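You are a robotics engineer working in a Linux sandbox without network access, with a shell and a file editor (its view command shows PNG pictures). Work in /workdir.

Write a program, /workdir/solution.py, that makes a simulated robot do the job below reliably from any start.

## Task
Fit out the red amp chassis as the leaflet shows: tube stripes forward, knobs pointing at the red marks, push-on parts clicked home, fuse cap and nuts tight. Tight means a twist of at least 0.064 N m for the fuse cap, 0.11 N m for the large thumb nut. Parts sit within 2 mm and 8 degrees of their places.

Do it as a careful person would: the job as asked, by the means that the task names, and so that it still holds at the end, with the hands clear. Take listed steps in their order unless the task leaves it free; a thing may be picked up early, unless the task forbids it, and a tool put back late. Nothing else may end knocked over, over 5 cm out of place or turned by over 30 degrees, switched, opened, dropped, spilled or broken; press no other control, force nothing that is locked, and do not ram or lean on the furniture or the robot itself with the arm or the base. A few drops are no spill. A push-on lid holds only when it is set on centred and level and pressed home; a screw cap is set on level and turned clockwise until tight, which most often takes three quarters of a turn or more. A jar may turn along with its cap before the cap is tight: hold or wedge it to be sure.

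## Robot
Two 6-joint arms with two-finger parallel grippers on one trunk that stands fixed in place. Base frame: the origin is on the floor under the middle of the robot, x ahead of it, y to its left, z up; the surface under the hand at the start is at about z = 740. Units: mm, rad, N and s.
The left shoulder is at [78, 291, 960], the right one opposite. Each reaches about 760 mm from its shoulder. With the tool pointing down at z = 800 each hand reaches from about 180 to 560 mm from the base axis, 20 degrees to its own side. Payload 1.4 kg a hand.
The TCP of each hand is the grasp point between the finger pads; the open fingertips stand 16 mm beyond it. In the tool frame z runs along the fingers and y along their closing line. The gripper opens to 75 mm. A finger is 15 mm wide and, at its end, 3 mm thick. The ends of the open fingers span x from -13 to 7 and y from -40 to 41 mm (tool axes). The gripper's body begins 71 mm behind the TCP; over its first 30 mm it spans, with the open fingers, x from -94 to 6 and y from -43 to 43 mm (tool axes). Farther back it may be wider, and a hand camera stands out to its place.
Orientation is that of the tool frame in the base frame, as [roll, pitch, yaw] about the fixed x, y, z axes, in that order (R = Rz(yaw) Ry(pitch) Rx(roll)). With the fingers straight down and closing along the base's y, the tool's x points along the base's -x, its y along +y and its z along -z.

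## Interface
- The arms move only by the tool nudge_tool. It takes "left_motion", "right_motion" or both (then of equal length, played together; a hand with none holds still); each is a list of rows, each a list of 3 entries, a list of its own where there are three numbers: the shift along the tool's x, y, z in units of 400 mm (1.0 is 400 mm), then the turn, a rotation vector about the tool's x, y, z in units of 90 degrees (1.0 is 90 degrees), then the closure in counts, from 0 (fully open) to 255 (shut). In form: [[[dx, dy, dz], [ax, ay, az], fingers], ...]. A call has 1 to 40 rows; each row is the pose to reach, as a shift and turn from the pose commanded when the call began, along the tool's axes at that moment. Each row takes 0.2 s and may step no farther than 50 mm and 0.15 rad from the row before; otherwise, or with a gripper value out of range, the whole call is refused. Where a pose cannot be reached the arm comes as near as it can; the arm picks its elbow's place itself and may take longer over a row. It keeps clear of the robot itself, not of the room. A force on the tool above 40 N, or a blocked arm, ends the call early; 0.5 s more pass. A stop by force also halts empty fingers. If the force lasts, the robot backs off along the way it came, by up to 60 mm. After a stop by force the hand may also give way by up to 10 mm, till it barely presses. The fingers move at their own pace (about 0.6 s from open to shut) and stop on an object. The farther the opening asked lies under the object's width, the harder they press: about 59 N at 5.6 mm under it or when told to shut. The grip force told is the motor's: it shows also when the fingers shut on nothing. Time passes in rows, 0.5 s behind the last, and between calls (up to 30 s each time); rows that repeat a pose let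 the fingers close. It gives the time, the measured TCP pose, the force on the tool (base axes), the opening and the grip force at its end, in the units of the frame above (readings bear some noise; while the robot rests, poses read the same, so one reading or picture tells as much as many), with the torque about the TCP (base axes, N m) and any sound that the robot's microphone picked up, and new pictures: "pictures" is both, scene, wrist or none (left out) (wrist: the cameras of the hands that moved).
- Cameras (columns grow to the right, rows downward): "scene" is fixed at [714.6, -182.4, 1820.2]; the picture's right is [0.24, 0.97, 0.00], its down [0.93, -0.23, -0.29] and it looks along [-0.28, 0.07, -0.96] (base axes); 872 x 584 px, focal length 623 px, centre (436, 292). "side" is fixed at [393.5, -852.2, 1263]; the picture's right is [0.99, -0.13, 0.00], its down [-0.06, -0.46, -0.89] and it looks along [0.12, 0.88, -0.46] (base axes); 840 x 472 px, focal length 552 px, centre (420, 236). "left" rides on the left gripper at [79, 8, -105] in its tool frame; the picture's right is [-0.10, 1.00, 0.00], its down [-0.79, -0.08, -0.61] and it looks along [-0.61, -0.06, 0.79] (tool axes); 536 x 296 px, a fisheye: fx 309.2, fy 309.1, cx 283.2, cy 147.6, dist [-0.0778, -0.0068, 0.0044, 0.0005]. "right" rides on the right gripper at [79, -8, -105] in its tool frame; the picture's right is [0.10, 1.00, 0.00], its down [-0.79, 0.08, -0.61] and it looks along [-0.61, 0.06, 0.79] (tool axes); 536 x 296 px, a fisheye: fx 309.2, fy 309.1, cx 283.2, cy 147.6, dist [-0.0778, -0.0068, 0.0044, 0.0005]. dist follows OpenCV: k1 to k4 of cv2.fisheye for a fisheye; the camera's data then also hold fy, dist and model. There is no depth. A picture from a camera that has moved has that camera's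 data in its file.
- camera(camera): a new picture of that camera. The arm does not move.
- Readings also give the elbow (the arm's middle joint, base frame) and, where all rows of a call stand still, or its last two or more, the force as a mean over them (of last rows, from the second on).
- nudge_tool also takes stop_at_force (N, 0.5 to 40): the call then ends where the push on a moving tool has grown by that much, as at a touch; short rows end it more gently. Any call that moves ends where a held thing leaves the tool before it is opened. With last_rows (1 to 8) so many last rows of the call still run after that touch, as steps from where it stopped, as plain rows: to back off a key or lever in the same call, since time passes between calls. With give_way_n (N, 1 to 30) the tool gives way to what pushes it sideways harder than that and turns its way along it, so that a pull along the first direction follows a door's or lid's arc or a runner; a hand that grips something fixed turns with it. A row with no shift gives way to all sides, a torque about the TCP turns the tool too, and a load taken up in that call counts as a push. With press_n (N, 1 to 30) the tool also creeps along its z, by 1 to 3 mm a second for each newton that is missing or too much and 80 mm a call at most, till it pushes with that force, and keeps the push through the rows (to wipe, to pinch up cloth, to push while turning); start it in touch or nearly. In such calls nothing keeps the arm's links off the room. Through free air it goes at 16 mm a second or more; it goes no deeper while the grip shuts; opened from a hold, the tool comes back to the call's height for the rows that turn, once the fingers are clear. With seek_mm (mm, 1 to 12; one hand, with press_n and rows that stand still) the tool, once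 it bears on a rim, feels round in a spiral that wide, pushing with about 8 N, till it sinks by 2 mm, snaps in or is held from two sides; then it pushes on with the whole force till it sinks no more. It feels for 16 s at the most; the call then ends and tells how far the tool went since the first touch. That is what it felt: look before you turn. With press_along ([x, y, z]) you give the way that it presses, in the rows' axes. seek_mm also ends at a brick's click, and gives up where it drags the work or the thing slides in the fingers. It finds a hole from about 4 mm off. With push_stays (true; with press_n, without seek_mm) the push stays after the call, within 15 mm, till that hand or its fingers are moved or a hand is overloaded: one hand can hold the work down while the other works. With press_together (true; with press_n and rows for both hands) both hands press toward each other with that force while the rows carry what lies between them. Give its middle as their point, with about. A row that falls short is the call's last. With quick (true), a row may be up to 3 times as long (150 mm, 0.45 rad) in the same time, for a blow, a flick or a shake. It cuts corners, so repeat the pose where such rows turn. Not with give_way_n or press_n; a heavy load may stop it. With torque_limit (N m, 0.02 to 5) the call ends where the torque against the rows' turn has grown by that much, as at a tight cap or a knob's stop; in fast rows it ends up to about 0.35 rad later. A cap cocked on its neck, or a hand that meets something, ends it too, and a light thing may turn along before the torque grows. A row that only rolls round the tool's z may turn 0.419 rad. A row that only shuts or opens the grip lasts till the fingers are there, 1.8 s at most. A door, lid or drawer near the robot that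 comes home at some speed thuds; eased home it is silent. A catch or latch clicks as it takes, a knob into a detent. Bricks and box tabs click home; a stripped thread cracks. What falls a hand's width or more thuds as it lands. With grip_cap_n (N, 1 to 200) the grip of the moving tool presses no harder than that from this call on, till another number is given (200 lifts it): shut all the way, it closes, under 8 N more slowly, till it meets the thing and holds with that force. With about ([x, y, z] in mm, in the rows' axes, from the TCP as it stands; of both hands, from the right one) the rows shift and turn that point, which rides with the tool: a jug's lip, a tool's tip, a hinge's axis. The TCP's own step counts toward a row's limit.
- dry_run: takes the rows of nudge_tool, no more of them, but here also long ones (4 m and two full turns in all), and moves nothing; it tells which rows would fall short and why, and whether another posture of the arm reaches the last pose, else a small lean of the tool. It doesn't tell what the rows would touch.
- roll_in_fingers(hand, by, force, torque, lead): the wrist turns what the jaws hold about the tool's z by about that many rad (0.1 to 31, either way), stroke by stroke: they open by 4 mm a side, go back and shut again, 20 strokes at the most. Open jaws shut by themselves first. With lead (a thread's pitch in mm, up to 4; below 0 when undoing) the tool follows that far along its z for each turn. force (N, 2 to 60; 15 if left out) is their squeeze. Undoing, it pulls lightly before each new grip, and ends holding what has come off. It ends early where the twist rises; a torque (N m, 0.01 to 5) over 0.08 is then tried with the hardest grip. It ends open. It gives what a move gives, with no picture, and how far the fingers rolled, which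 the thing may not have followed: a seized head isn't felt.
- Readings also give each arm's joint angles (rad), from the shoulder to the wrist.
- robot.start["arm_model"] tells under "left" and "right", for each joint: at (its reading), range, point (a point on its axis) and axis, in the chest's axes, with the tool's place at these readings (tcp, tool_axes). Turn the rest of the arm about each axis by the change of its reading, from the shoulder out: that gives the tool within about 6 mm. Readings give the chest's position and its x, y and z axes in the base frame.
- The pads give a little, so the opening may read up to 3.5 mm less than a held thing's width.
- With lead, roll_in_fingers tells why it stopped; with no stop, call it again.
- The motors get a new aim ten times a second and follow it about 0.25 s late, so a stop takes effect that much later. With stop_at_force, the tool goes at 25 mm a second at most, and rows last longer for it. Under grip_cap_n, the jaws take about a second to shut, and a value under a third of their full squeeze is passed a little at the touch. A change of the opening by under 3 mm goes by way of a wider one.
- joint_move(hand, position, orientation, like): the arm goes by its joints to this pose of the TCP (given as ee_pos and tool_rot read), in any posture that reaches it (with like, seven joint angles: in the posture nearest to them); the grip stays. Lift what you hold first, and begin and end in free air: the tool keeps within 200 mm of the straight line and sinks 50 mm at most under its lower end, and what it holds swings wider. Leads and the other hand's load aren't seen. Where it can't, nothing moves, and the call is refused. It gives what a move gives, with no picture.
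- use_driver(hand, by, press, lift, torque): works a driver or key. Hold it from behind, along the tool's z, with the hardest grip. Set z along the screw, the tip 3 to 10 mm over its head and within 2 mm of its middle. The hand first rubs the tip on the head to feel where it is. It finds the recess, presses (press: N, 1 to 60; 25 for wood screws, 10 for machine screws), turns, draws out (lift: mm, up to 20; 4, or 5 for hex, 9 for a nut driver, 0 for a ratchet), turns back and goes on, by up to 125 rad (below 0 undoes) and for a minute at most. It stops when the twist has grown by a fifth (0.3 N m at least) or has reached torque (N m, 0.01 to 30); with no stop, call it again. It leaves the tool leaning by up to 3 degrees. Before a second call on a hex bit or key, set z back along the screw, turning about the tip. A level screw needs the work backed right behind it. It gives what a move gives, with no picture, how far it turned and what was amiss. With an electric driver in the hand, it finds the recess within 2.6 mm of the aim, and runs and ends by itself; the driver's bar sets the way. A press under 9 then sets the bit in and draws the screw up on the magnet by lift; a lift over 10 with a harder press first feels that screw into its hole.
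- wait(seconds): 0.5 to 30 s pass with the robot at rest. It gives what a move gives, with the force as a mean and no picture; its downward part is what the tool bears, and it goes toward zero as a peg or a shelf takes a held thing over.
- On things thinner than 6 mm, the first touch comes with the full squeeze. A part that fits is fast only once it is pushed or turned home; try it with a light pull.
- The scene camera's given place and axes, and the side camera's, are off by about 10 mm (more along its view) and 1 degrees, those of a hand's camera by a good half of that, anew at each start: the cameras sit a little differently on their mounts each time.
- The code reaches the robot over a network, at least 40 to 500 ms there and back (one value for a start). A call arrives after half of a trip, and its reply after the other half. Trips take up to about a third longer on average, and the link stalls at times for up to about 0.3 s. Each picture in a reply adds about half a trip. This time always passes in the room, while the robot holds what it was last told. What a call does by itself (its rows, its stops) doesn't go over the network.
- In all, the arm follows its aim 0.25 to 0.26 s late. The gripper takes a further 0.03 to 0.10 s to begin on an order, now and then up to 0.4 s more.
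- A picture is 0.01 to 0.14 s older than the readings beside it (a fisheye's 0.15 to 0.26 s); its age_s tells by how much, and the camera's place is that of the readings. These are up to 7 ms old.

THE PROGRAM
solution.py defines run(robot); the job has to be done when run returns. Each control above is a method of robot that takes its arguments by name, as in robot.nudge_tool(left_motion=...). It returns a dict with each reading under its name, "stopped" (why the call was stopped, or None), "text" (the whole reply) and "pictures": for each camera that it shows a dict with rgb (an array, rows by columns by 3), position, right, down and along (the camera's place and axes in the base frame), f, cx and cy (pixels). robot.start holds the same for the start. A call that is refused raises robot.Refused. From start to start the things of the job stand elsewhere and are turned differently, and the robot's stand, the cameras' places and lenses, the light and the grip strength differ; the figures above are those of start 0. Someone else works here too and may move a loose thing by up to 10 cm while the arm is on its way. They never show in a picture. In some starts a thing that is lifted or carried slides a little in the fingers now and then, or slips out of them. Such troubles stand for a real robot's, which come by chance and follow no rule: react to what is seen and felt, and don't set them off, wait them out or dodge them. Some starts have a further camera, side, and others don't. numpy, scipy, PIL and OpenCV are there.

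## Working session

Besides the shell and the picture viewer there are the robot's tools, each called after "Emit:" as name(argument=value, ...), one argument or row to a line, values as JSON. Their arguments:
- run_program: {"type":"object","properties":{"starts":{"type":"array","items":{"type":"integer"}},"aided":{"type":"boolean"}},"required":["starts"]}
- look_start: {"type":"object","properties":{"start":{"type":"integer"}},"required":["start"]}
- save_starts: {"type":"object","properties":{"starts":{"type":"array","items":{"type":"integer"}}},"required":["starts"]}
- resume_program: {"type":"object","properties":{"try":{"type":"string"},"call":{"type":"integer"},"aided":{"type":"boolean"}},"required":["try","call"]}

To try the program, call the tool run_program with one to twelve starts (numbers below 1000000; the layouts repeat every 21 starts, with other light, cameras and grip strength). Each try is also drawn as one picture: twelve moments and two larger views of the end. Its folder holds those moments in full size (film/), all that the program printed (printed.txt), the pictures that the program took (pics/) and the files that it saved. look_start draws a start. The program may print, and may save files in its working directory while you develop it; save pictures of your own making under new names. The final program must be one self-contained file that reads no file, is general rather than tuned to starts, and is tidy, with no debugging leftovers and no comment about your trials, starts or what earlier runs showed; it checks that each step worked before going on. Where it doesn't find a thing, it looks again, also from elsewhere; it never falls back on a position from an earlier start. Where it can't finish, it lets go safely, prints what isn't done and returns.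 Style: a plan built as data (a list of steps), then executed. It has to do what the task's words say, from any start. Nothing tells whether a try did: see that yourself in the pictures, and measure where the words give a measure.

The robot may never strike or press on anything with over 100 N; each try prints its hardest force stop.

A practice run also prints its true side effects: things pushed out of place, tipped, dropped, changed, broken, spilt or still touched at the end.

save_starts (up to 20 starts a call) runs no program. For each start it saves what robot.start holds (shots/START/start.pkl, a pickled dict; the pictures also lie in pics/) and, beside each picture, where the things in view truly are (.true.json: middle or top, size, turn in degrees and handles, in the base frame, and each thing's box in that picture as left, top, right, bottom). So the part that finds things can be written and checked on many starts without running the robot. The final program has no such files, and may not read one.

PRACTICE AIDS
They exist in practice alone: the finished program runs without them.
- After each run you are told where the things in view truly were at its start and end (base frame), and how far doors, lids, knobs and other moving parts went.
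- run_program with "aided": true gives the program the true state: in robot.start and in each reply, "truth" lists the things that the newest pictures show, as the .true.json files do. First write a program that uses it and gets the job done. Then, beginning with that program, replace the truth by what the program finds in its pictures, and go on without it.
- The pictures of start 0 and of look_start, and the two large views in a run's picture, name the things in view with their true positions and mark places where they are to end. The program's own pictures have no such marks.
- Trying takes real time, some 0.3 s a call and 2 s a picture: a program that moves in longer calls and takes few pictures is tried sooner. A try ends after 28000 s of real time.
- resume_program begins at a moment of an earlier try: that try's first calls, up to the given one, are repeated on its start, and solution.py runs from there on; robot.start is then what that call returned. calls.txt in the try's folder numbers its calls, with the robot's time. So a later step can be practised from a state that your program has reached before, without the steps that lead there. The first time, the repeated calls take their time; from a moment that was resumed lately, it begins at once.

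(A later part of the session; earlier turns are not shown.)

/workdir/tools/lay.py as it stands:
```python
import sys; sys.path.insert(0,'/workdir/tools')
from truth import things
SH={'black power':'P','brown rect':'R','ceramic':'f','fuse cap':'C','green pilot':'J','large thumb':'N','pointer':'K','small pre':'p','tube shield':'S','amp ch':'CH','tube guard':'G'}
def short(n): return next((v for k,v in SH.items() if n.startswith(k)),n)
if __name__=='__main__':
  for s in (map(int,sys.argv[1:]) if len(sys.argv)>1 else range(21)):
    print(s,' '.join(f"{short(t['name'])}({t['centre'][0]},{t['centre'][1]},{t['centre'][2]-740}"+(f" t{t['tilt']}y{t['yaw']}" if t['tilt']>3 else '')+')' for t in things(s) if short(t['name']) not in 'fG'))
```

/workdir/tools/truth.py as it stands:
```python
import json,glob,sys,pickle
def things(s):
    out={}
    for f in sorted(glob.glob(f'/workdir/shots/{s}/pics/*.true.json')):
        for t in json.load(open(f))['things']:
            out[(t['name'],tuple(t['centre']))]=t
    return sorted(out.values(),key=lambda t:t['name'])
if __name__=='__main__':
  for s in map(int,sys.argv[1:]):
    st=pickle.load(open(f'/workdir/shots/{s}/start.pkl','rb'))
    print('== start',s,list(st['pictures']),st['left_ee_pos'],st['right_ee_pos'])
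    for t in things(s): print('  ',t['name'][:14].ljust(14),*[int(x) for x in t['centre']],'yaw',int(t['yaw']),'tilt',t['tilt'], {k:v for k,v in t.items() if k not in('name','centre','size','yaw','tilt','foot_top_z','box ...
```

```bash
cd /workdir && python3 tools/truth.py 9 | cut -c1-150 | head -30; grep -n "jewel" /tmp/m_start156/trace.txt | head -8 | cut -c1-250; python3 tools/lay.py 2>/dev/null | cut -c1-330 | head -24
```

```text
== start 9 ['scene', 'right', 'left', 'side'] [305.1, 136.9, 998.5] [269.8, -450.8, 1027.6]
   amp chassis    560 -5 841 yaw -90 tilt 0 
   black power tu 693 -285 783 yaw -102 tilt 0 
   black power tu 709 -324 756 yaw -109 tilt 92 
   brown rectifie 511 -345 767 yaw 57 tilt 87 
   ceramic fuse   535 -240 765 yaw -90 tilt 0 
   fuse cap       437 -291 760 yaw 49 tilt 0 
   green pilot je 716 -298 748 yaw -25 tilt 90 
   large thumb nu 417 -217 754 yaw 142 tilt 0 
   pointer knob   389 194 759 yaw 84 tilt 0 
   pointer knob   365 248 759 yaw 13 tilt 0 
   pointer knob   395 318 759 yaw 10 tilt 0 
   small preamp t 588 265 777 yaw -86 tilt 0 
   small preamp t 570 332 777 yaw 27 tilt 0 
   tube guard     393 -5 766 yaw -90 tilt 0 
   tube shield    736 160 773 yaw -162 tilt 0 
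   tube shield    484 197 782 yaw 112 tilt 0 
39:  78  171s sorted; missing ['dish'] power tube[ 133.  -280.   782.5] t0 y-12 50; power tube[ 149. -319.  757.] t92 y-19 50; rectifier[ -49.  -340.   767.8] t87 y147 50; fuse[ -25. -235.  765.] t0 y0 50; fuse cap[-123.  -286.   760.5] t0 y139 50; j
132: 236  528s ==== step 11 pilot jewel
135: 241  542s     refined inspect jewel[ 156.  -293.   748.5] t90 y65 | true-est [ 0.   0.  -0.5] t90 y65
136: 241  542s inspected jewel[ 156.  -293.   748.5] t90 y65 -> jewel[ 156.  -293.   748.5] t90 y65 | true-est [ 0.   0.  -0.5] t90 y65 score 50
137: 241  542s ## pilot jewel: no way to take the jewel
140: 245  550s     refined inspect jewel[ 156.  -293.   748.5] t90 y65 | true-est [ 0.   0.  -0.5] t90 y65
141: 245  550s inspected jewel[ 156.  -293.   748.5] t90 y65 -> jewel[ 156.  -293.   748.5] t90 y65 | true-est [ 0.   0.  -0.5] t90 y65 score 50
142: 245  550s ## pilot jewel: no way to take the jewel
0 CH(510.0,-5.0,101.0) P(640.0,-160.0,15.0 t92y5.0) P(642.0,-270.0,43.0) R(496.0,-358.0,26.0 t78y144.0) C(407.0,-220.0,20.0) J(328.0,-357.0,18.0) N(290.0,-221.0,5.0) K(301.0,226.0,19.0) K(372.0,313.0,19.0) K(466.0,348.0,19.0) p(540.0,230.0,40.0) p(557.0,378.0,28.0) S(373.0,413.0,33.0) S(321.0,141.0,42.0)
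1 CH(410.0,-105.0,101.0) P(511.0,-342.0,52.0) P(507.0,-423.0,52.0) R(341.0,-447.0,27.0 t87y68.0) C(290.0,-323.0,20.0) J(402.0,-492.0,9.0) N(237.0,-328.0,14.0) K(283.0,124.0,19.0) K(216.0,146.0,19.0) K(239.0,274.0,10.0) p(479.0,157.0,20.0 t90y-162.0) p(413.0,267.0,28.0) S(309.0,289.0,14.0 t90y-1.0) S(224.0,79.0,42.0)
2 CH(510.0,-55.0,101.0) P(488.0,-321.0,24.0 t92y-91.0) P(604.0,-355.0,52.0) R(431.0,-403.0,26.0 t78y-180.0) C(410.0,-290.0,20.0) J(607.0,-272.0,18.0) N(331.0,-218.0,14.0) K(377.0,179.0,19.0) K(287.0,190.0,13.0 t29y173.0) K(418.0,267.0,19.0) p(504.0,217.0,37.0) p(546.0,281.0,37.0) S(338.0,101.0,42.0) S(408.0,323.0,33.0)
3 CH(408.0,27.0,101.0) P(535.0,-219.0,43.0) P(446.0,-391.0,19.0 t101y-56.0) R(411.0,-389.0,21.0 t100y0.0) C(349.0,-204.0,20.0) J(570.0,-329.0,8.0 t49y54.0) N(247.0,-150.0,14.0) K(251.0,171.0,19.0) K(314.0,254.0,19.0) K(246.0,290.0,19.0) p(435.0,254.0,26.0 t69y-172.0) p(421.0,342.0,37.0) S(518.0,228.0,42.0) S(338.0,329.0,42.0)
4 CH(410.0,45.0,101.0) P(460.0,-190.0,54.0) P(460.0,-265.0,54.0) R(396.0,-310.0,26.0 t82y125.0) C(331.0,-246.0,20.0) J(548.0,-157.0,9.0 t180y-13.0) N(210.0,-101.0,14.0) K(217.0,275.0,19.0) K(320.0,335.0,19.0) K(236.0,352.0,19.0) p(446.0,308.0,37.0) p(456.0,389.0,37.0) S(447.0,448.0,33.0) S(317.0,446.0,33.0)
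5 CH(410.0,45.0,101.0) P(580.0,-181.0,15.0 t93y90.0) P(388.0,-224.0,24.0 t92y-130.0) R(350.0,-345.0,18.0 t87y117.0) C(312.0,-152.0,20.0) J(281.0,-111.0,18.0) N(238.0,-104.0,14.0) K(263.0,251.0,19.0) K(282.0,300.0,19.0) K(305.0,497.0,10.0) p(401.0,267.0,37.0) p(417.0,327.0,37.0) S(493.0,358.0,42.0) S(587.0,358.0,33.0)
6 CH(460.0,-55.0,101.0) P(544.0,-282.0,52.0) P(562.0,-338.0,52.0) R(415.0,-404.0,27.0 t87y-102.0) C(391.0,-263.0,20.0) J(287.0,-350.0,18.0) N(265.0,-244.0,14.0) K(350.0,168.0,19.0) K(295.0,208.0,19.0) K(317.0,350.0,10.0) p(485.0,218.0,37.0) p(485.0,347.0,28.0) S(540.0,213.0,42.0) S(431.0,349.0,33.0)
7 CH(510.0,95.0,101.0) P(597.0,-164.0,52.0) P(642.0,-241.0,43.0) R(456.0,-324.0,18.0 t87y49.0) C(450.0,-129.0,20.0) J(411.0,-297.0,9.0) N(356.0,-88.0,14.0) K(278.0,300.0,10.0) K(362.0,324.0,19.0) K(276.0,369.0,11.0 t90y-100.0) p(516.0,333.0,37.0) p(536.0,452.0,37.0) S(654.0,292.0,14.0 t90y-119.0) S(433.0,495.0,33.0)
8 CH(560.0,-5.0,101.0) P(610.0,-240.0,54.0) P(661.0,-344.0,52.0) R(565.0,-366.0,26.0 t78y160.0) C(425.0,-276.0,20.0) J(686.0,-171.0,9.0) N(360.0,-169.0,14.0) K(366.0,215.0,19.0) K(509.0,262.0,19.0) K(420.0,373.0,11.0 t90y156.0) p(621.0,235.0,37.0) p(587.0,341.0,37.0) S(560.0,227.0,42.0) S(468.0,331.0,42.0)
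9 CH(560.0,-5.0,101.0) P(693.0,-285.0,43.0) P(709.0,-324.0,16.0 t92y-109.0) R(511.0,-345.0,27.0 t87y57.0) C(437.0,-291.0,20.0) J(716.0,-298.0,8.0 t90y-25.0) N(417.0,-217.0,14.0) K(389.0,194.0,19.0) K(365.0,248.0,19.0) K(395.0,318.0,19.0) p(588.0,265.0,37.0) p(570.0,332.0,37.0) S(736.0,160.0,33.0) S(484.0,197.0,42.0)
10 CH(510.0,-5.0,101.0) P(631.0,-276.0,43.0) P(644.0,-337.0,43.0) R(588.0,-438.0,18.0 t87y121.0) C(428.0,-201.0,20.0) J(524.0,-377.0,9.0 t137y88.0) N(388.0,-185.0,14.0) K(354.0,180.0,19.0) K(424.0,207.0,19.0) K(351.0,274.0,19.0) p(582.0,195.0,19.0 t90y47.0) p(524.0,260.0,37.0) S(402.0,314.0,42.0) S(586.0,329.0,42.0)
11 CH(560.0,45.0,101.0) P(549.0,-155.0,24.0 t92y-104.0) P(681.0,-239.0,43.0) R(462.0,-228.0,27.0 t87y47.0) C(412.0,-140.0,20.0) J(455.0,-149.0,18.0) N(372.0,-146.0,14.0) K(354.0,285.0,19.0) K(482.0,332.0,19.0) K(337.0,355.0,10.0) p(540.0,322.0,19.0 t90y113.0) p(586.0,421.0,28.0) S(388.0,362.0,42.0) S(631.0,319.0,42.0)
12 CH(510.0,45.0,101.0) P(650.0,-164.0,19.0 t101y107.0) P(504.0,-393.0,15.0 t93y88.0) R(441.0,-280.0,27.0 t86y175.0) C(397.0,-153.0,20.0) J(507.0,-420.0,8.0 t90y-32.0) N(334.0,-135.0,14.0) K(353.0,219.0,19.0) K(412.0,289.0,19.0) K(464.0,391.0,19.0) p(540.0,280.0,40.0) p(540.0,393.0,37.0) S(622.0,439.0,14.0 t90y-15.0) S(354.0,437
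13 CH(460.0,95.0,101.0) P(643.0,-162.0,15.0 t92y-167.0) P(498.0,-292.0,20.0 t101y174.0) R(372.0,-366.0,18.0 t87y-130.0) C(342.0,-115.0,20.0) J(260.0,-189.0,18.0) N(294.0,-126.0,14.0) K(217.0,276.0,9.0 t110y138.0) K(322.0,332.0,19.0) K(272.0,366.0,19.0) p(490.0,330.0,40.0) p(508.0,415.0,37.0) S(556.0,363.0,42.0) S(610.0,179.0,33.
14 CH(560.0,95.0,101.0) P(701.0,-129.0,15.0 t92y-83.0) P(610.0,-215.0,54.0) R(421.0,-194.0,27.0 t87y22.0) C(471.0,-100.0,20.0) J(665.0,-206.0,18.0) N(384.0,-48.0,14.0) K(384.0,280.0,19.0) K(473.0,362.0,19.0) K(490.0,449.0,19.0) p(619.0,324.0,37.0) p(601.0,493.0,28.0) S(436.0,267.0,42.0) S(408.0,487.0,33.0)
15 CH(510.0,-5.0,101.0) P(599.0,-251.0,52.0) P(560.0,-315.0,54.0) R(460.0,-241.0,27.0 t87y19.0) C(419.0,-219.0,20.0) J(429.0,-385.0,9.0) N(280.0,-215.0,5.0) N(350.0,-265.0,14.0) K(382.0,173.0,19.0) K(282.0,212.0,10.0) K(312.0,303.0,19.0) p(517.0,221.0,37.0) p(512.0,314.0,37.0) S(462.0,397.0,33.0) S(341.0,393.0,14.0 t90y-23.0)
16 CH(510.0,45.0,101.0) P(652.0,-151.0,43.0) P(653.0,-242.0,43.0) R(519.0,-333.0,21.0 t102y20.0) C(453.0,-153.0,20.0) J(303.0,-273.0,18.0) N(366.0,-142.0,14.0) K(316.0,252.0,19.0) K(324.0,348.0,19.0) K(285.0,409.0,10.0) p(525.0,383.0,37.0) p(568.0,431.0,28.0) S(465.0,389.0,42.0) S(658.0,349.0,14.0 t90y-82.0)
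17 CH(460.0,95.0,101.0) P(598.0,-195.0,43.0) P(472.0,-296.0,15.0 t92y131.0) R(439.0,-282.0,52.0) C(382.0,-159.0,20.0) J(401.0,-105.0,18.0) N(356.0,-104.0,14.0) K(407.0,293.0,19.0) K(216.0,325.0,9.0 t110y34.0) K(264.0,394.0,19.0) p(499.0,304.0,37.0) p(504.0,416.0,37.0) S(276.0,243.0,42.0) S(414.0,452.0,42.0)
18 CH(510.0,-105.0,101.0) P(560.0,-340.0,54.0) P(572.0,-448.0,52.0) R(509.0,-464.0,27.0 t86y-98.0) C(444.0,-352.0,20.0) J(338.0,-400.0,18.0) N(323.0,-248.0,14.0) K(372.0,111.0,19.0) K(422.0,164.0,19.0) K(322.0,299.0,10.0) p(559.0,162.0,37.0) p(512.0,247.0,37.0) S(364.0,48.0,42.0) S(504.0,185.0,42.0)
19 CH(560.0,-5.0,101.0) P(652.0,-209.0,52.0) P(610.0,-315.0,54.0) R(513.0,-341.0,28.0 t86y-124.0) C(486.0,-245.0,20.0) J(439.0,-179.0,18.0) N(330.0,-189.0,5.0) K(383.0,194.0,19.0) K(472.0,218.0,19.0) K(356.0,290.0,19.0) p(563.0,275.0,37.0) p(609.0,352.0,37.0) S(713.0,256.0,14.0 t90y2.0) S(333.0,6.0,33.0)
20 CH(460.0,45.0,101.0) P(555.0,-162.0,52.0) P(510.0,-265.0,54.0) R(407.0,-290.0,27.0 t87y50.0) C(337.0,-232.0,20.0) J(605.0,-127.0,9.0) N(234.0,-145.0,5.0) K(377.0,275.0,19.0) K(332.0,300.0,19.0) K(265.0,342.0,19.0) p(516.0,293.0,37.0) p(528.0,332.0,37.0) S(388.0,361.0,42.0) S(468.0,449.0,33.0)
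```

Emit:
run_program(
  starts=[147,148,151,152,155,156,157,160,161],
  aided=true,
)

```text
start 147: the program ran to its end; ended at 823 s after 366 calls; force stops 0; side effects: none; picture: runs/017_start147/film.png
truly, at the start (base frame, mm): amp chassis middle [510.0, -5.0, 841.0], turned -90.0 degrees; ceramic fuse middle [485.0, -240.0, 765.0], turned -90.0 degrees; tube guard middle [343.0, -5.0, 766.0], turned -90.0 degrees; small preamp tube middle [540.0, 230.0, 780.0], turned -90.0 degrees; tube shield middle [373.0, 413.0, 773.0], turned -136.0 degrees; small preamp tube middle [557.0, 378.0, 768.0], turned 174.0 degrees; tube shield middle [321.0, 141.0, 782.0], turned -153.0 degrees; black power tube middle [640.0, -160.0, 755.0], turned 5.0 degrees; black power tube middle [642.0, -270.0, 783.0], turned -94.0 degrees; brown rectifier tube middle [496.0, -358.0, 766.0], turned 144.0 degrees; pointer knob middle [301.0, 226.0, 759.0], turned -169.0 degrees; pointer knob middle [372.0, 313.0, 759.0], turned 98.0 degrees; pointer knob middle [466.0, 348.0, 759.0], turned -97.0 degrees; green pilot jewel middle [328.0, -357.0, 758.0], turned 44.0 degrees; fuse cap middle [407.0, -220.0, 760.0], turned 52.0 degrees; large thumb nut middle [290.0, -221.0, 745.0], turned 106.0 degrees
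truly, at the end (base frame, mm): amp chassis middle [510.0, -5.0, 841.0], turned -90.0 degrees; ceramic fuse middle [485.0, -240.0, 765.0], turned -90.0 degrees; tube guard middle [499.0, -56.0, 920.0], turned 90.0 degrees; small preamp tube middle [540.0, 230.0, 780.0], turned -90.0 degrees; tube shield middle [373.0, 413.0, 773.0], turned -136.0 degrees; small preamp tube middle [557.0, 378.0, 768.0], turned 174.0 degrees; tube shield middle [321.0, 141.0, 782.0], turned -153.0 degrees; black power tube middle [640.0, -160.0, 755.0], turned 5.0 degrees; black power tube middle [642.0, -270.0, 783.0], turned -94.0 degrees; brown rectifier tube middle [496.0, -358.0, 766.0], turned 144.0 degrees; pointer knob middle [301.0, 226.0, 759.0], turned -169.0 degrees; pointer knob middle [372.0, 313.0, 759.0], turned 98.0 degrees; pointer knob middle [466.0, 348.0, 759.0], turned -97.0 degrees; green pilot jewel middle [328.0, -357.0, 758.0], turned 44.0 degrees; fuse cap middle [407.0, -220.0, 760.0], turned 52.0 degrees; large thumb nut middle [290.0, -221.0, 745.0], turned 106.0 degrees
not done []
cpu 91 s, 88 pictures, 366 calls, 822 s, 433 MB

start 148: the program ran to its end; ended at 726 s after 294 calls; force stops 0; side effects: none; picture: runs/017_start148/film.png
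truly, at the start (base frame, mm): amp chassis middle [410.0, -105.0, 841.0], turned -90.0 degrees; ceramic fuse middle [385.0, -340.0, 765.0], turned -90.0 degrees; tube guard middle [243.0, -105.0, 766.0], turned -90.0 degrees; small preamp tube middle [479.0, 157.0, 760.0], turned -162.0 degrees; tube shield middle [309.0, 289.0, 754.0], turned -1.0 degrees; small preamp tube middle [413.0, 267.0, 768.0], turned 160.0 degrees; tube shield middle [224.0, 79.0, 782.0], turned -114.0 degrees; black power tube middle [511.0, -342.0, 792.0], turned 165.0 degrees; black power tube middle [507.0, -423.0, 792.0], turned 55.0 degrees; brown rectifier tube middle [341.0, -447.0, 767.0], turned 68.0 degrees; pointer knob middle [283.0, 124.0, 759.0], turned 22.0 degrees; pointer knob middle [216.0, 146.0, 759.0], turned 154.0 degrees; pointer knob middle [239.0, 274.0, 750.0], turned -113.0 degrees; green pilot jewel middle [402.0, -492.0, 749.0], turned 44.0 degrees; fuse cap middle [290.0, -323.0, 760.0], turned 138.0 degrees; large thumb nut middle [237.0, -328.0, 754.0], turned 157.0 degrees
truly, at the end (base frame, mm): amp chassis middle [410.0, -105.0, 841.0], turned -90.0 degrees; ceramic fuse middle [385.0, -340.0, 765.0], turned -90.0 degrees; tube guard middle [400.0, -156.0, 920.0], turned -90.0 degrees; small preamp tube middle [480.0, 157.0, 760.0], turned -162.0 degrees; tube shield middle [309.0, 289.0, 754.0], turned -1.0 degrees; small preamp tube middle [413.0, 267.0, 768.0], turned 160.0 degrees; tube shield middle [224.0, 79.0, 782.0], turned -114.0 degrees; black power tube middle [511.0, -342.0, 792.0], turned 165.0 degrees; black power tube middle [507.0, -423.0, 792.0], turned 55.0 degrees; brown rectifier tube middle [340.0, -447.0, 767.0], turned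 68.0 degrees; pointer knob middle [283.0, 124.0, 759.0], turned 22.0 degrees; pointer knob middle [216.0, 146.0, 759.0], turned 154.0 degrees; pointer knob middle [239.0, 274.0, 750.0], turned -113.0 degrees; green pilot jewel middle [402.0, -492.0, 749.0], turned 44.0 degrees; fuse cap middle [290.0, -323.0, 760.0], turned 138.0 degrees; large thumb nut middle [400.0, -257.0, 931.0], turned 47.0 degrees
not done []
cpu 95 s, 71 pictures, 294 calls, 725 s, 433 MB

start 151: the program ran to its end; ended at 1502 s after 560 calls; force stops 3, the hardest at 40 N; side effects: gig tee on the floor; gig tub was pushed out of place; white dish was pushed out of place; gig tee was pushed out of place; picture: runs/017_start151/film.png
truly, at the start (base frame, mm): amp chassis middle [410.0, 45.0, 841.0], turned -90.0 degrees; ceramic fuse middle [385.0, -190.0, 765.0], turned -90.0 degrees; tube guard middle [243.0, 45.0, 766.0], turned -90.0 degrees; small preamp tube middle [446.0, 308.0, 777.0], turned -178.0 degrees; tube shield middle [447.0, 448.0, 773.0], turned 92.0 degrees; small preamp tube middle [456.0, 389.0, 777.0], turned -156.0 degrees; tube shield middle [317.0, 446.0, 773.0], turned -153.0 degrees; black power tube middle [460.0, -190.0, 794.0], turned -90.0 degrees; black power tube middle [460.0, -265.0, 794.0], turned -90.0 degrees; brown rectifier tube middle [396.0, -310.0, 766.0], turned 125.0 degrees; pointer knob middle [217.0, 275.0, 759.0], turned -125.0 degrees; pointer knob middle [320.0, 335.0, 759.0], turned -126.0 degrees; pointer knob middle [236.0, 352.0, 759.0], turned 127.0 degrees; green pilot jewel middle [548.0, -157.0, 749.0], turned -13.0 degrees; fuse cap middle [331.0, -246.0, 760.0], turned -84.0 degrees; large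 thumb nut middle [210.0, -101.0, 754.0], turned 149.0 degrees
truly, at the end (base frame, mm): amp chassis middle [312.0, -543.0, 846.0], turned -179.0 degrees; ceramic fuse middle [250.0, -515.0, 818.0], turned 137.0 degrees; tube guard middle [230.0, -100.0, 766.0], turned -89.0 degrees; small preamp tube middle [392.0, 163.0, 760.0], turned 77.0 degrees; tube shield middle [447.0, 448.0, 773.0], turned 92.0 degrees; small preamp tube middle [470.0, 385.0, 751.0], turned 20.0 degrees; tube shield middle [317.0, 446.0, 773.0], turned -153.0 degrees; black power tube middle [408.0, -373.0, 764.0], turned -167.0 degrees; black power tube middle [387.0, -476.0, 756.0], turned -88.0 degrees; brown rectifier tube middle [379.0, -653.0, 758.0], turned -65.0 degrees; pointer knob middle [199.0, 126.0, 759.0], turned -124.0 degrees; pointer knob middle [300.0, 189.0, 759.0], turned -125.0 degrees; pointer knob middle [216.0, 203.0, 759.0], turned 129.0 degrees; green pilot jewel middle [562.0, -299.0, 749.0], turned 26.0 degrees; fuse cap middle [176.0, -476.0, 850.0], turned 125.0 degrees; large thumb nut middle [200.0, -250.0, 754.0], turned 150.0 degrees
FAILED pilot jewel Lost('cannot find a jewel')
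fuse cap: stopped in row 1 (right hand): the force on the tool passed its limit at 40 N (the readings are from after the stop); the commanded pose is now the measured one
fuse cap: stopped in row 7 (right hand): the force on the tool passed its limit at 40 N (the readings are from after the stop); the commanded pose is now the measured one
fuse cap: stopped in row 9 (right hand): the force on the tool passed its limit at 40 N (the readings are from after the stop); the commanded pose is now the measured one
fuse cap: it is no longer where it was
fuse cap: it did not come up in the fingers
fuse cap: stopped in row 9 (right hand): the held thing left the tool; the commanded pose is now the measured one
fuse cap: it did not come up in the fingers
fuse cap: it did not come up in the fingers
fuse cap: it did not come up in the fingers
fuse cap: it did not come up in the fingers
fuse cap: it did not come up in the fingers
fuse cap: it did not come up in the fingers
fuse cap: it did not come up in the fingers
fuse cap: it did not come up in the fingers
fuse cap: it did not come up in the fingers
fuse cap: it did not come up in the fingers
fuse cap: it did not come up in the fingers
ENDED Overtime()
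not done [11, 12]
cpu 335 s, 158 pictures, 560 calls, 1502 s, 436 MB

start 152: the program ran to its end; ended at 729 s after 333 calls; force stops 0; side effects: none; picture: runs/017_start152/film.png
truly, at the start (base frame, mm): amp chassis middle [410.0, 45.0, 841.0], turned -90.0 degrees; ceramic fuse middle [385.0, -190.0, 765.0], turned -89.0 degrees; tube guard middle [243.0, 45.0, 766.0], turned -90.0 degrees; small preamp tube middle [401.0, 267.0, 777.0], turned -61.0 degrees; tube shield middle [493.0, 358.0, 782.0], turned 138.0 degrees; small preamp tube middle [417.0, 327.0, 777.0], turned -124.0 degrees; tube shield middle [587.0, 358.0, 773.0], turned -59.0 degrees; black power tube middle [580.0, -181.0, 755.0], turned 90.0 degrees; black power tube middle [388.0, -224.0, 764.0], turned -130.0 degrees; brown rectifier tube middle [350.0, -345.0, 758.0], turned 117.0 degrees; pointer knob middle [263.0, 251.0, 759.0], turned -124.0 degrees; pointer knob middle [282.0, 300.0, 759.0], turned -90.0 degrees; pointer knob middle [305.0, 497.0, 750.0], turned -31.0 degrees; green pilot jewel middle [281.0, -111.0, 758.0], turned 177.0 degrees; fuse cap middle [312.0, -152.0, 760.0], turned -19.0 degrees; large thumb nut middle [238.0, -104.0, 754.0], turned -174.0 degrees
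truly, at the end (base frame, mm): amp chassis middle [415.0, 42.0, 841.0], turned -88.0 degrees; ceramic fuse middle [352.0, -95.0, 821.0], turned -83.0 degrees; tube guard middle [243.0, 45.0, 766.0], turned -90.0 degrees; small preamp tube middle [401.0, 267.0, 777.0], turned -61.0 degrees; tube shield middle [493.0, 358.0, 782.0], turned 138.0 degrees; small preamp tube middle [417.0, 327.0, 777.0], turned -124.0 degrees; tube shield middle [587.0, 358.0, 773.0], turned -59.0 degrees; black power tube middle [580.0, -181.0, 755.0], turned 90.0 degrees; black power tube middle [387.0, -224.0, 764.0], turned -130.0 degrees; brown rectifier tube middle [350.0, -345.0, 758.0], turned 117.0 degrees; pointer knob middle [263.0, 251.0, 759.0], turned -124.0 degrees; pointer knob middle [282.0, 300.0, 759.0], turned -90.0 degrees; pointer knob middle [305.0, 497.0, 750.0], turned -31.0 degrees; green pilot jewel middle [350.0, -35.0, 817.0], turned 25.0 degrees; fuse cap middle [352.0, -95.0, 829.0], turned -38.0 degrees; large thumb nut middle [238.0, -104.0, 754.0], turned -174.0 degrees
not done []
cpu 93 s, 76 pictures, 333 calls, 729 s, 431 MB

start 155: the program ran to its end; ended at 801 s after 382 calls; force stops 0; side effects: none; picture: runs/017_start155/film.png
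truly, at the start (base frame, mm): amp chassis middle [560.0, -5.0, 841.0], turned -90.0 degrees; ceramic fuse middle [535.0, -240.0, 765.0], turned -90.0 degrees; tube guard middle [393.0, -5.0, 766.0], turned -90.0 degrees; small preamp tube middle [621.0, 235.0, 777.0], turned -111.0 degrees; tube shield middle [560.0, 227.0, 782.0], turned -90.0 degrees; small preamp tube middle [587.0, 341.0, 777.0], turned -43.0 degrees; tube shield middle [468.0, 331.0, 782.0], turned -70.0 degrees; black power tube middle [610.0, -240.0, 794.0], turned -90.0 degrees; black power tube middle [661.0, -344.0, 792.0], turned -161.0 degrees; brown rectifier tube middle [565.0, -367.0, 766.0], turned 160.0 degrees; pointer knob middle [366.0, 215.0, 759.0], turned -47.0 degrees; pointer knob middle [509.0, 262.0, 759.0], turned 68.0 degrees; pointer knob middle [420.0, 372.0, 751.0], turned 156.0 degrees; green pilot jewel middle [686.0, -171.0, 749.0], turned 133.0 degrees; fuse cap middle [425.0, -276.0, 760.0], turned 61.0 degrees; large thumb nut middle [360.0, -169.0, 754.0], turned -159.0 degrees
truly, at the end (base frame, mm): amp chassis middle [560.0, -5.0, 841.0], turned -90.0 degrees; ceramic fuse middle [535.0, -240.0, 765.0], turned -90.0 degrees; tube guard middle [393.0, -5.0, 766.0], turned -90.0 degrees; small preamp tube middle [621.0, 235.0, 777.0], turned -111.0 degrees; tube shield middle [560.0, 227.0, 782.0], turned -90.0 degrees; small preamp tube middle [587.0, 341.0, 777.0], turned -43.0 degrees; tube shield middle [468.0, 331.0, 782.0], turned -70.0 degrees; black power tube middle [550.0, -51.0, 849.0], turned -95.0 degrees; black power tube middle [550.0, 3.0, 849.0], turned -94.0 degrees; brown rectifier tube middle [550.0, -108.0, 859.0], turned -90.0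 degrees; pointer knob middle [366.0, 215.0, 759.0], turned -47.0 degrees; pointer knob middle [509.0, 262.0, 759.0], turned 68.0 degrees; pointer knob middle [420.0, 372.0, 751.0], turned 156.0 degrees; green pilot jewel middle [686.0, -171.0, 749.0], turned 133.0 degrees; fuse cap middle [425.0, -276.0, 760.0], turned 61.0 degrees; large thumb nut middle [360.0, -169.0, 754.0], turned -159.0 degrees
rectifier: it is no longer where it was
not done []
cpu 122 s, 93 pictures, 382 calls, 801 s, 425 MB

start 156: the program ran to its end; ended at 1502 s after 696 calls; force stops 0; side effects: amp shield1 is still touched; amp chassis is still touched; picture: runs/017_start156/film.png
truly, at the start (base frame, mm): amp chassis middle [560.0, -5.0, 841.0], turned -90.0 degrees; tube guard middle [393.0, -5.0, 766.0], turned -90.0 degrees; small preamp tube middle [588.0, 265.0, 777.0], turned -86.0 degrees; tube shield middle [736.0, 160.0, 773.0], turned -162.0 degrees; small preamp tube middle [570.0, 332.0, 777.0], turned 27.0 degrees; tube shield middle [484.0, 197.0, 782.0], turned 112.0 degrees; black power tube middle [693.0, -285.0, 783.0], turned -102.0 degrees; black power tube middle [709.0, -324.0, 756.0], turned -109.0 degrees; brown rectifier tube middle [511.0, -345.0, 767.0], turned 57.0 degrees; pointer knob middle [389.0, 194.0, 759.0], turned 84.0 degrees; pointer knob middle [364.0, 248.0, 759.0], turned 13.0 degrees; pointer knob middle [394.0, 318.0, 759.0], turned 10.0 degrees; fuse cap middle [437.0, -291.0, 760.0], turned 49.0 degrees; large thumb nut middle [417.0, -217.0, 754.0], turned 142.0 degrees; large thumb nut middle [373.0, -245.0, 754.0], turned 117.0 degrees; tube board middle [510.0, -5.0, 752.0], turned -90.0 degrees
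truly, at the end (base frame, mm): amp chassis middle [560.0, -5.0, 841.0], turned -90.0 degrees; ceramic fuse middle [535.0, -240.0, 765.0], turned -90.0 degrees; tube guard middle [393.0, -5.0, 766.0], turned -90.0 degrees; small preamp tube middle [550.0, 133.0, 838.0], turned -93.0 degrees; tube shield middle [736.0, 160.0, 773.0], turned -162.0 degrees; small preamp tube middle [550.0, 85.0, 838.0], turned -90.0 degrees; tube shield middle [551.0, 85.0, 853.0], turned 105.0 degrees; black power tube middle [693.0, -285.0, 783.0], turned -102.0 degrees; black power tube middle [709.0, -324.0, 756.0], turned -109.0 degrees; brown rectifier tube middle [511.0, -345.0, 767.0], turned 57.0 degrees; pointer knob middle [389.0, 194.0, 759.0], turned 84.0 degrees; pointer knob middle [365.0, 248.0, 759.0], turned 13.0 degrees; pointer knob middle [395.0, 318.0, 759.0], turned 10.0 degrees; green pilot jewel middle [716.0, -298.0, 748.0], turned -25.0 degrees; fuse cap middle [437.0, -291.0, 760.0], turned 49.0 degrees; large thumb nut middle [417.0, -217.0, 754.0], turned 142.0 degrees
second preamp tube: it is no longer where it was
first shield: it does not click home
first shield: it does not click home
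ENDED Overtime()
not done [2, 3]
cpu 150 s, 142 pictures, 696 calls, 1502 s, 435 MB

start 157: the program ran to its end; ended at 930 s after 439 calls; force stops 0; side effects: none; picture: runs/017_start157/film.png
truly, at the start (base frame, mm): amp chassis middle [510.0, -5.0, 841.0], turned -90.0 degrees; ceramic fuse middle [485.0, -240.0, 765.0], turned -90.0 degrees; tube guard middle [343.0, -5.0, 766.0], turned -90.0 degrees; small preamp tube middle [582.0, 195.0, 759.0], turned 47.0 degrees; tube shield middle [402.0, 314.0, 782.0], turned 126.0 degrees; small preamp tube middle [524.0, 260.0, 777.0], turned -19.0 degrees; tube shield middle [586.0, 329.0, 782.0], turned 165.0 degrees; black power tube middle [631.0, -276.0, 783.0], turned 171.0 degrees; black power tube middle [644.0, -337.0, 783.0], turned 3.0 degrees; brown rectifier tube middle [588.0, -438.0, 758.0], turned 121.0 degrees; pointer knob middle [354.0, 180.0, 759.0], turned 40.0 degrees; pointer knob middle [424.0, 207.0, 759.0], turned -134.0 degrees; pointer knob middle [351.0, 274.0, 759.0], turned 112.0 degrees; green pilot jewel middle [524.0, -377.0, 749.0], turned 88.0 degrees; fuse cap middle [428.0, -201.0, 760.0], turned 2.0 degrees; large thumb nut middle [388.0, -185.0, 754.0], turned 94.0 degrees
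truly, at the end (base frame, mm): amp chassis middle [510.0, -5.0, 841.0], turned -90.0 degrees; tube guard middle [343.0, -5.0, 766.0], turned -90.0 degrees; small preamp tube middle [500.0, 133.0, 838.0], turned -87.0 degrees; tube shield middle [500.0, 85.0, 839.0], turned 114.0 degrees; small preamp tube middle [500.0, 85.0, 838.0], turned -83.0 degrees; tube shield middle [500.0, 133.0, 839.0], turned 177.0 degrees; black power tube middle [631.0, -276.0, 783.0], turned 171.0 degrees; black power tube middle [644.0, -337.0, 783.0], turned 3.0 degrees; brown rectifier tube middle [588.0, -438.0, 758.0], turned 121.0 degrees; pointer knob middle [354.0, 180.0, 759.0], turned 40.0 degrees; pointer knob middle [424.0, 207.0, 759.0], turned -134.0 degrees; pointer knob middle [351.0, 274.0, 759.0], turned 112.0 degrees; green pilot jewel middle [524.0, -377.0, 749.0], turned 88.0 degrees; fuse cap middle [428.0, -201.0, 760.0], turned 2.0 degrees; large thumb nut middle [388.0, -185.0, 754.0], turned 94.0 degrees; large thumb nut middle [385.0, -263.0, 754.0], turned 133.0 degrees
not done []
cpu 129 s, 92 pictures, 439 calls, 930 s, 432 MB

start 160: the program ran to its end; ended at 941 s after 450 calls; force stops 0; side effects: none; picture: runs/017_start160/film.png
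truly, at the start (base frame, mm): amp chassis middle [460.0, 95.0, 841.0], turned -90.0 degrees; ceramic fuse middle [435.0, -140.0, 765.0], turned -90.0 degrees; tube guard middle [293.0, 95.0, 766.0], turned -90.0 degrees; small preamp tube middle [490.0, 330.0, 780.0], turned -90.0 degrees; tube shield middle [556.0, 363.0, 782.0], turned 24.0 degrees; small preamp tube middle [508.0, 415.0, 777.0], turned -150.0 degrees; tube shield middle [610.0, 179.0, 773.0], turned -161.0 degrees; black power tube middle [643.0, -162.0, 755.0], turned -167.0 degrees; black power tube middle [498.0, -292.0, 760.0], turned 174.0 degrees; brown rectifier tube middle [372.0, -366.0, 758.0], turned -130.0 degrees; pointer knob middle [217.0, 276.0, 749.0], turned 138.0 degrees; pointer knob middle [322.0, 332.0, 759.0], turned 161.0 degrees; pointer knob middle [272.0, 366.0, 759.0], turned -14.0 degrees; green pilot jewel middle [260.0, -189.0, 758.0], turned 101.0 degrees; fuse cap middle [342.0, -115.0, 760.0], turned -132.0 degrees; large thumb nut middle [294.0, -126.0, 754.0], turned 27.0 degrees
truly, at the end (base frame, mm): amp chassis middle [460.0, 95.0, 841.0], turned -90.0 degrees; ceramic fuse middle [435.0, -140.0, 765.0], turned -90.0 degrees; tube guard middle [293.0, 95.0, 766.0], turned -90.0 degrees; small preamp tube middle [490.0, 330.0, 780.0], turned -90.0 degrees; tube shield middle [556.0, 363.0, 782.0], turned 24.0 degrees; small preamp tube middle [508.0, 415.0, 777.0], turned -150.0 degrees; tube shield middle [610.0, 179.0, 773.0], turned -161.0 degrees; black power tube middle [643.0, -162.0, 755.0], turned -167.0 degrees; black power tube middle [499.0, -292.0, 760.0], turned 174.0 degrees; brown rectifier tube middle [372.0, -366.0, 758.0], turned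 -130.0 degrees; pointer knob middle [394.0, 205.0, 817.0], turned -89.0 degrees; pointer knob middle [394.0, 85.0, 817.0], turned -87.0 degrees; pointer knob middle [394.0, 145.0, 817.0], turned -91.0 degrees; green pilot jewel middle [260.0, -189.0, 758.0], turned 101.0 degrees; fuse cap middle [342.0, -115.0, 760.0], turned -132.0 degrees; large thumb nut middle [294.0, -126.0, 754.0], turned 27.0 degrees
first knob: it does not click home
third knob: stopped in row 3 (left hand): the held thing left the tool; the commanded pose is now the measured one
third knob: it did not come up in the fingers
not done []
cpu 143 s, 91 pictures, 450 calls, 941 s, 436 MB

start 161: the program ran to its end; ended at 714 s after 313 calls; force stops 0; side effects: none; picture: runs/017_start161/film.png
truly, at the start (base frame, mm): amp chassis middle [560.0, 95.0, 841.0], turned -90.0 degrees; ceramic fuse middle [535.0, -140.0, 765.0], turned -90.0 degrees; tube guard middle [393.0, 95.0, 766.0], turned -90.0 degrees; small preamp tube middle [619.0, 324.0, 777.0], turned -98.0 degrees; tube shield middle [436.0, 267.0, 782.0], turned 92.0 degrees; small preamp tube middle [601.0, 493.0, 768.0], turned 144.0 degrees; tube shield middle [407.0, 487.0, 773.0], turned -96.0 degrees; black power tube middle [701.0, -128.0, 755.0], turned -83.0 degrees; black power tube middle [610.0, -215.0, 794.0], turned -90.0 degrees; brown rectifier tube middle [421.0, -194.0, 767.0], turned 22.0 degrees; pointer knob middle [384.0, 280.0, 759.0], turned -119.0 degrees; pointer knob middle [473.0, 362.0, 759.0], turned 65.0 degrees; pointer knob middle [490.0, 450.0, 759.0], turned -105.0 degrees; green pilot jewel middle [665.0, -206.0, 758.0], turned -27.0 degrees; fuse cap middle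 [471.0, -100.0, 760.0], turned 118.0 degrees; large thumb nut middle [384.0, -48.0, 754.0], turned -87.0 degrees
truly, at the end (base frame, mm): amp chassis middle [560.0, 95.0, 841.0], turned -90.0 degrees; ceramic fuse middle [535.0, -140.0, 765.0], turned -90.0 degrees; tube guard middle [393.0, 95.0, 766.0], turned -90.0 degrees; small preamp tube middle [619.0, 324.0, 777.0], turned -98.0 degrees; tube shield middle [436.0, 267.0, 782.0], turned 92.0 degrees; small preamp tube middle [601.0, 493.0, 768.0], turned 144.0 degrees; tube shield middle [407.0, 487.0, 773.0], turned -96.0 degrees; black power tube middle [701.0, -128.0, 755.0], turned -83.0 degrees; black power tube middle [550.0, 103.0, 849.0], turned -90.0 degrees; brown rectifier tube middle [550.0, -8.0, 859.0], turned -92.0 degrees; pointer knob middle [384.0, 280.0, 759.0], turned -119.0 degrees; pointer knob middle [494.0, 205.0, 817.0], turned -88.0 degrees; pointer knob middle [490.0, 450.0, 759.0], turned -105.0 degrees; green pilot jewel middle [665.0, -206.0, 758.0], turned -27.0 degrees; fuse cap middle [471.0, -100.0, 760.0], turned 118.0 degrees; large thumb nut middle [384.0, -48.0, 754.0], turned -87.0 degrees
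first power tube: no clear way for the arm
first power tube: no clear way for the arm
first power tube: no clear way for the arm
first power tube: no clear way for the arm
first power tube: no clear way for the arm
not done []
cpu 115 s, 82 pictures, 313 calls, 713 s, 433 MB
```

```bash
cd /workdir; grep -n "step 12" runs/017_start151/trace.txt | head -2; awk '/step 12/{f=1} f{print}' runs/017_start151/trace.txt | head -60 | cut -c1-210
```

```text
181: 298  876s ==== step 12 fuse cap
 298  876s ==== step 12 fuse cap
 300  893s   pic 131 right inspect/look_closely moved 0.2deg 0.3mm hand [-0.2 -0.6  0.1] chassis [ 0.3 -0.1] -0.0
 302  900s   pic 132 right inspect/look_closely moved 0.1deg 0.8mm hand [ 0.6  0.5 -0.3] chassis [ 0.2 -0.1] -0.0
 302  900s     refined find fuse cap[ -78.6 -290.6  760.4] t0 y-26 | true-est [-0.4 -0.4 -0.4] t0 y6
 302  900s inspected fuse cap[ -78.8 -290.9  760.5] t0 y-52 -> fuse cap[ -78.6 -290.6  760.4] t0 y-26 | true-est [-0.4 -0.4 -0.4] t0 y6 score 27
 302  900s plan pick right cost 6.4 final True width 19 tool pitch 30 to [ -68.1 -135.1  818. ] t0 grasp at [-2.9 -5.  21.5] pick pitch 30
 307  912s    gauge right friction [0.31 0.23 0.29 0.29 0.34 0.51] bias [ 0.3   0.17 -0.06 -0.26  0.1   0.34] miss [-0.2 -1.2  1.2]
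 308  912s   pic 133 right fit/pick moved 0.2deg 0.3mm hand [ 0.3 -0.4  0.3] chassis [ 0.2 -0.1] -0.0
 308  912s     near fit fuse cap score 15.6 [ 0.1 -0.1 -0.7] [0.2 0.4 0. ]
 308  912s     refined fit fuse cap[ -78.1 -290.2  760.3] t0 y-27 | true-est [-0.9 -0.8 -0.3] t0 y6
 309  914s    slid pick [-0.2 -1.4  1.4]
 311  919s    settled pick 0.2deg [-0.  -0.6 -0.1]
 312  921s    shut 45 N open 17.8
 313  922s plan carry right cost 5.8 final True width 19 tool pitch 30 to [ -68.1 -135.1  818. ] t0
 317  932s    gauge right friction [0.07 0.57 0.53 0.39 0.14 0.05] bias [-0.04 -0.02 -0.3   0.24 -0.04 -0.11] miss [ 0.   0.7 -0.6]
 318  932s   pic 134 right hover/hover moved 0.2deg 0.7mm hand [ 0.3 -0.6  0. ] chassis [ 0.3 -0.1] -0.0
 318  932s    held fuse cap[ -67.9 -135.7  861. ] t0 y30 | true-est [-0.1 -1.3  1. ] t0 y63 open 18.0
 319  934s    slid insert [0.4 0.9 2. ]
 322  942s    settled insert 0.3deg [-1.2  1.  -1.1]
 323  942s   pic 135 right fit/insert moved 0.2deg 0.4mm hand [-0.8  0.9  0.1] chassis [ 0.3 -0.1] -0.0
 324  943s    slid probe [-0.8 -0.1 -0.9]
 325  946s    height probe 1.36 xy [-0.   1.3] aim [-0.1 -0.  -1. ]
 325  946s FOUND fuse cap 6 [0. 0.] h 1.4
 328  954s SCAN x 1 [1.4 1.4 5.3]
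 331  961s SCAN x -1 [1.4 1.6 5.6]
 337  977s SCAN y 1 [1.5 1.3 1.4 1.3 1.3 5.3]
 339  982s SCAN y -1 [1.3 4.5]
 341  987s CAPTURE fuse cap 6 width [4.  5.6] centre [0.  1.6] h 1.3
 341  987s    height screw 1.30 xy [-0.3  1.4] aim [-0.1  1.6 -1. ]
 342  990s    press 3 origin  z 840.2 lag -0.3 T 0.110 open 18.0 grip 39 rows 10
 343  992s    height screw 1.42 xy [-0.4  1.9] aim [-0.1  1.6  1.3]
 344  993s    slid screw [-0.2  0.4  9.2]
 344  993s    height screw 2.12 xy [0.1 1. ] aim [-0.1  1.6 11.3]
 346  994s TRUE stroke T -0.100 hand yaw 120 z 840.3 [(832.0, -83.0)]
 350 1002s    !! fit/screw [] stopped in row 4 (right hand): the torque grew by the amount asked; the commanded pose is now the measured one
 351 1002s TRUE stroke T -0.090 hand yaw -180 z 840.4 [(832.0, -92.0)]
 355 1009s    !! fit/screw [] stopped in row 4 (right hand): the torque grew by the amount asked; the commanded pose is now the measured one
 356 1009s TRUE stroke T -0.110 hand yaw -178 z 840.0 [(832.0, -102.0)]
 360 1016s    !! fit/screw [] stopped in row 4 (right hand): the torque grew by the amount asked; the commanded pose is now the measured one
 362 1017s TRUE end T -0.040 hand yaw -179 z 840.7 [(832.0, -111.0)]
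 365 1022s    shut 40 N open 18.3
 366 1028s    !! fit/screw/let_go [] stopped in row 14 (right hand): the torque grew by the amount asked; the commanded pose is now the measured one
 367 1028s TRUE test 40 N limit 0.03 0->25 stopped in row 14 (r T -0.260 hand yaw -158 z 841.0 [(832.0, -90.0)]
 370 1034s    shut 40 N open 17.7
 371 1039s    !! fit/screw/let_go [] stopped in row 14 (right hand): the torque grew by the amount asked; the commanded pose is now the measured one
 372 1039s TRUE test 40 N limit 0.06 0->25 stopped in row 14 (r T -0.350 hand yaw -158 z 841.3 [(832.0, -67.0)]
 375 1044s    shut 40 N open 17.9
 376 1050s    !! fit/screw/let_go [] stopped in row 14 (right hand): the torque grew by the amount asked; the commanded pose is now the measured one
 377 1050s TRUE test 40 N limit 0.10 0->25 stopped in row 14 (r T -0.140 hand yaw -158 z 840.6 [(832.0, -45.0)]
 380 1056s    shut 40 N open 17.6
 382 1061s TRUE test 40 N limit 0.20 25->0 ran T 0.060 hand yaw -179 z 839.3 [(832.0, -57.0)]
 385 1066s    !! screw/let_go/shut [] stopped in row 1 (right hand): the force on the tool passed its limit at 40 N (the readings are from after the stop); the commanded pose is now the measured one
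 385 1066s ## fuse cap: stopped in row 1 (right hand): the force on the tool passed its limit at 40 N (the readings are from after the stop); the commanded pose is now the measured one
 385 1066s plan pick left cost 8.2 final True width 19 tool pitch 40 to [ -68. -135.  818.] t0 grasp at [ 3.5  6.  20.4] pick pitch 40
 386 1068s    !! park/go/follow [] stopped in row 7 (right hand): the force on the tool passed its limit at 40 N (the readings are from after the stop); the commanded pose is now the measured one
 386 1068s ## fuse cap: stopped in row 7 (right hand): the force on the tool passed its limit at 40 N (the readings are from after the stop); the commanded pose is now the measured one
 386 1068s plan pick left cost 8.2 final True width 19 tool pitch 40 to [ -68. -135.  818.] t0 grasp at [ 3.5  6.  20.4] pick pitch 40
 387 1071s    !! park/go/follow [] stopped in row 9 (right hand): the force on the tool passed its limit at 40 N (the readings are from after the stop); the commanded pose is now the measured one
 387 1071s ## fuse cap: stopped in row 9 (right hand): the force on the tool passed its limit at 40 N (the readings are from after the stop); the commanded pose is now the measured one
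 387 1071s plan pick left cost 8.2 final True width 19 tool pitch 40 to [ -68. -135.  818.] t0 grasp at [ 3.5  6.  20.4] pick pitch 40
```

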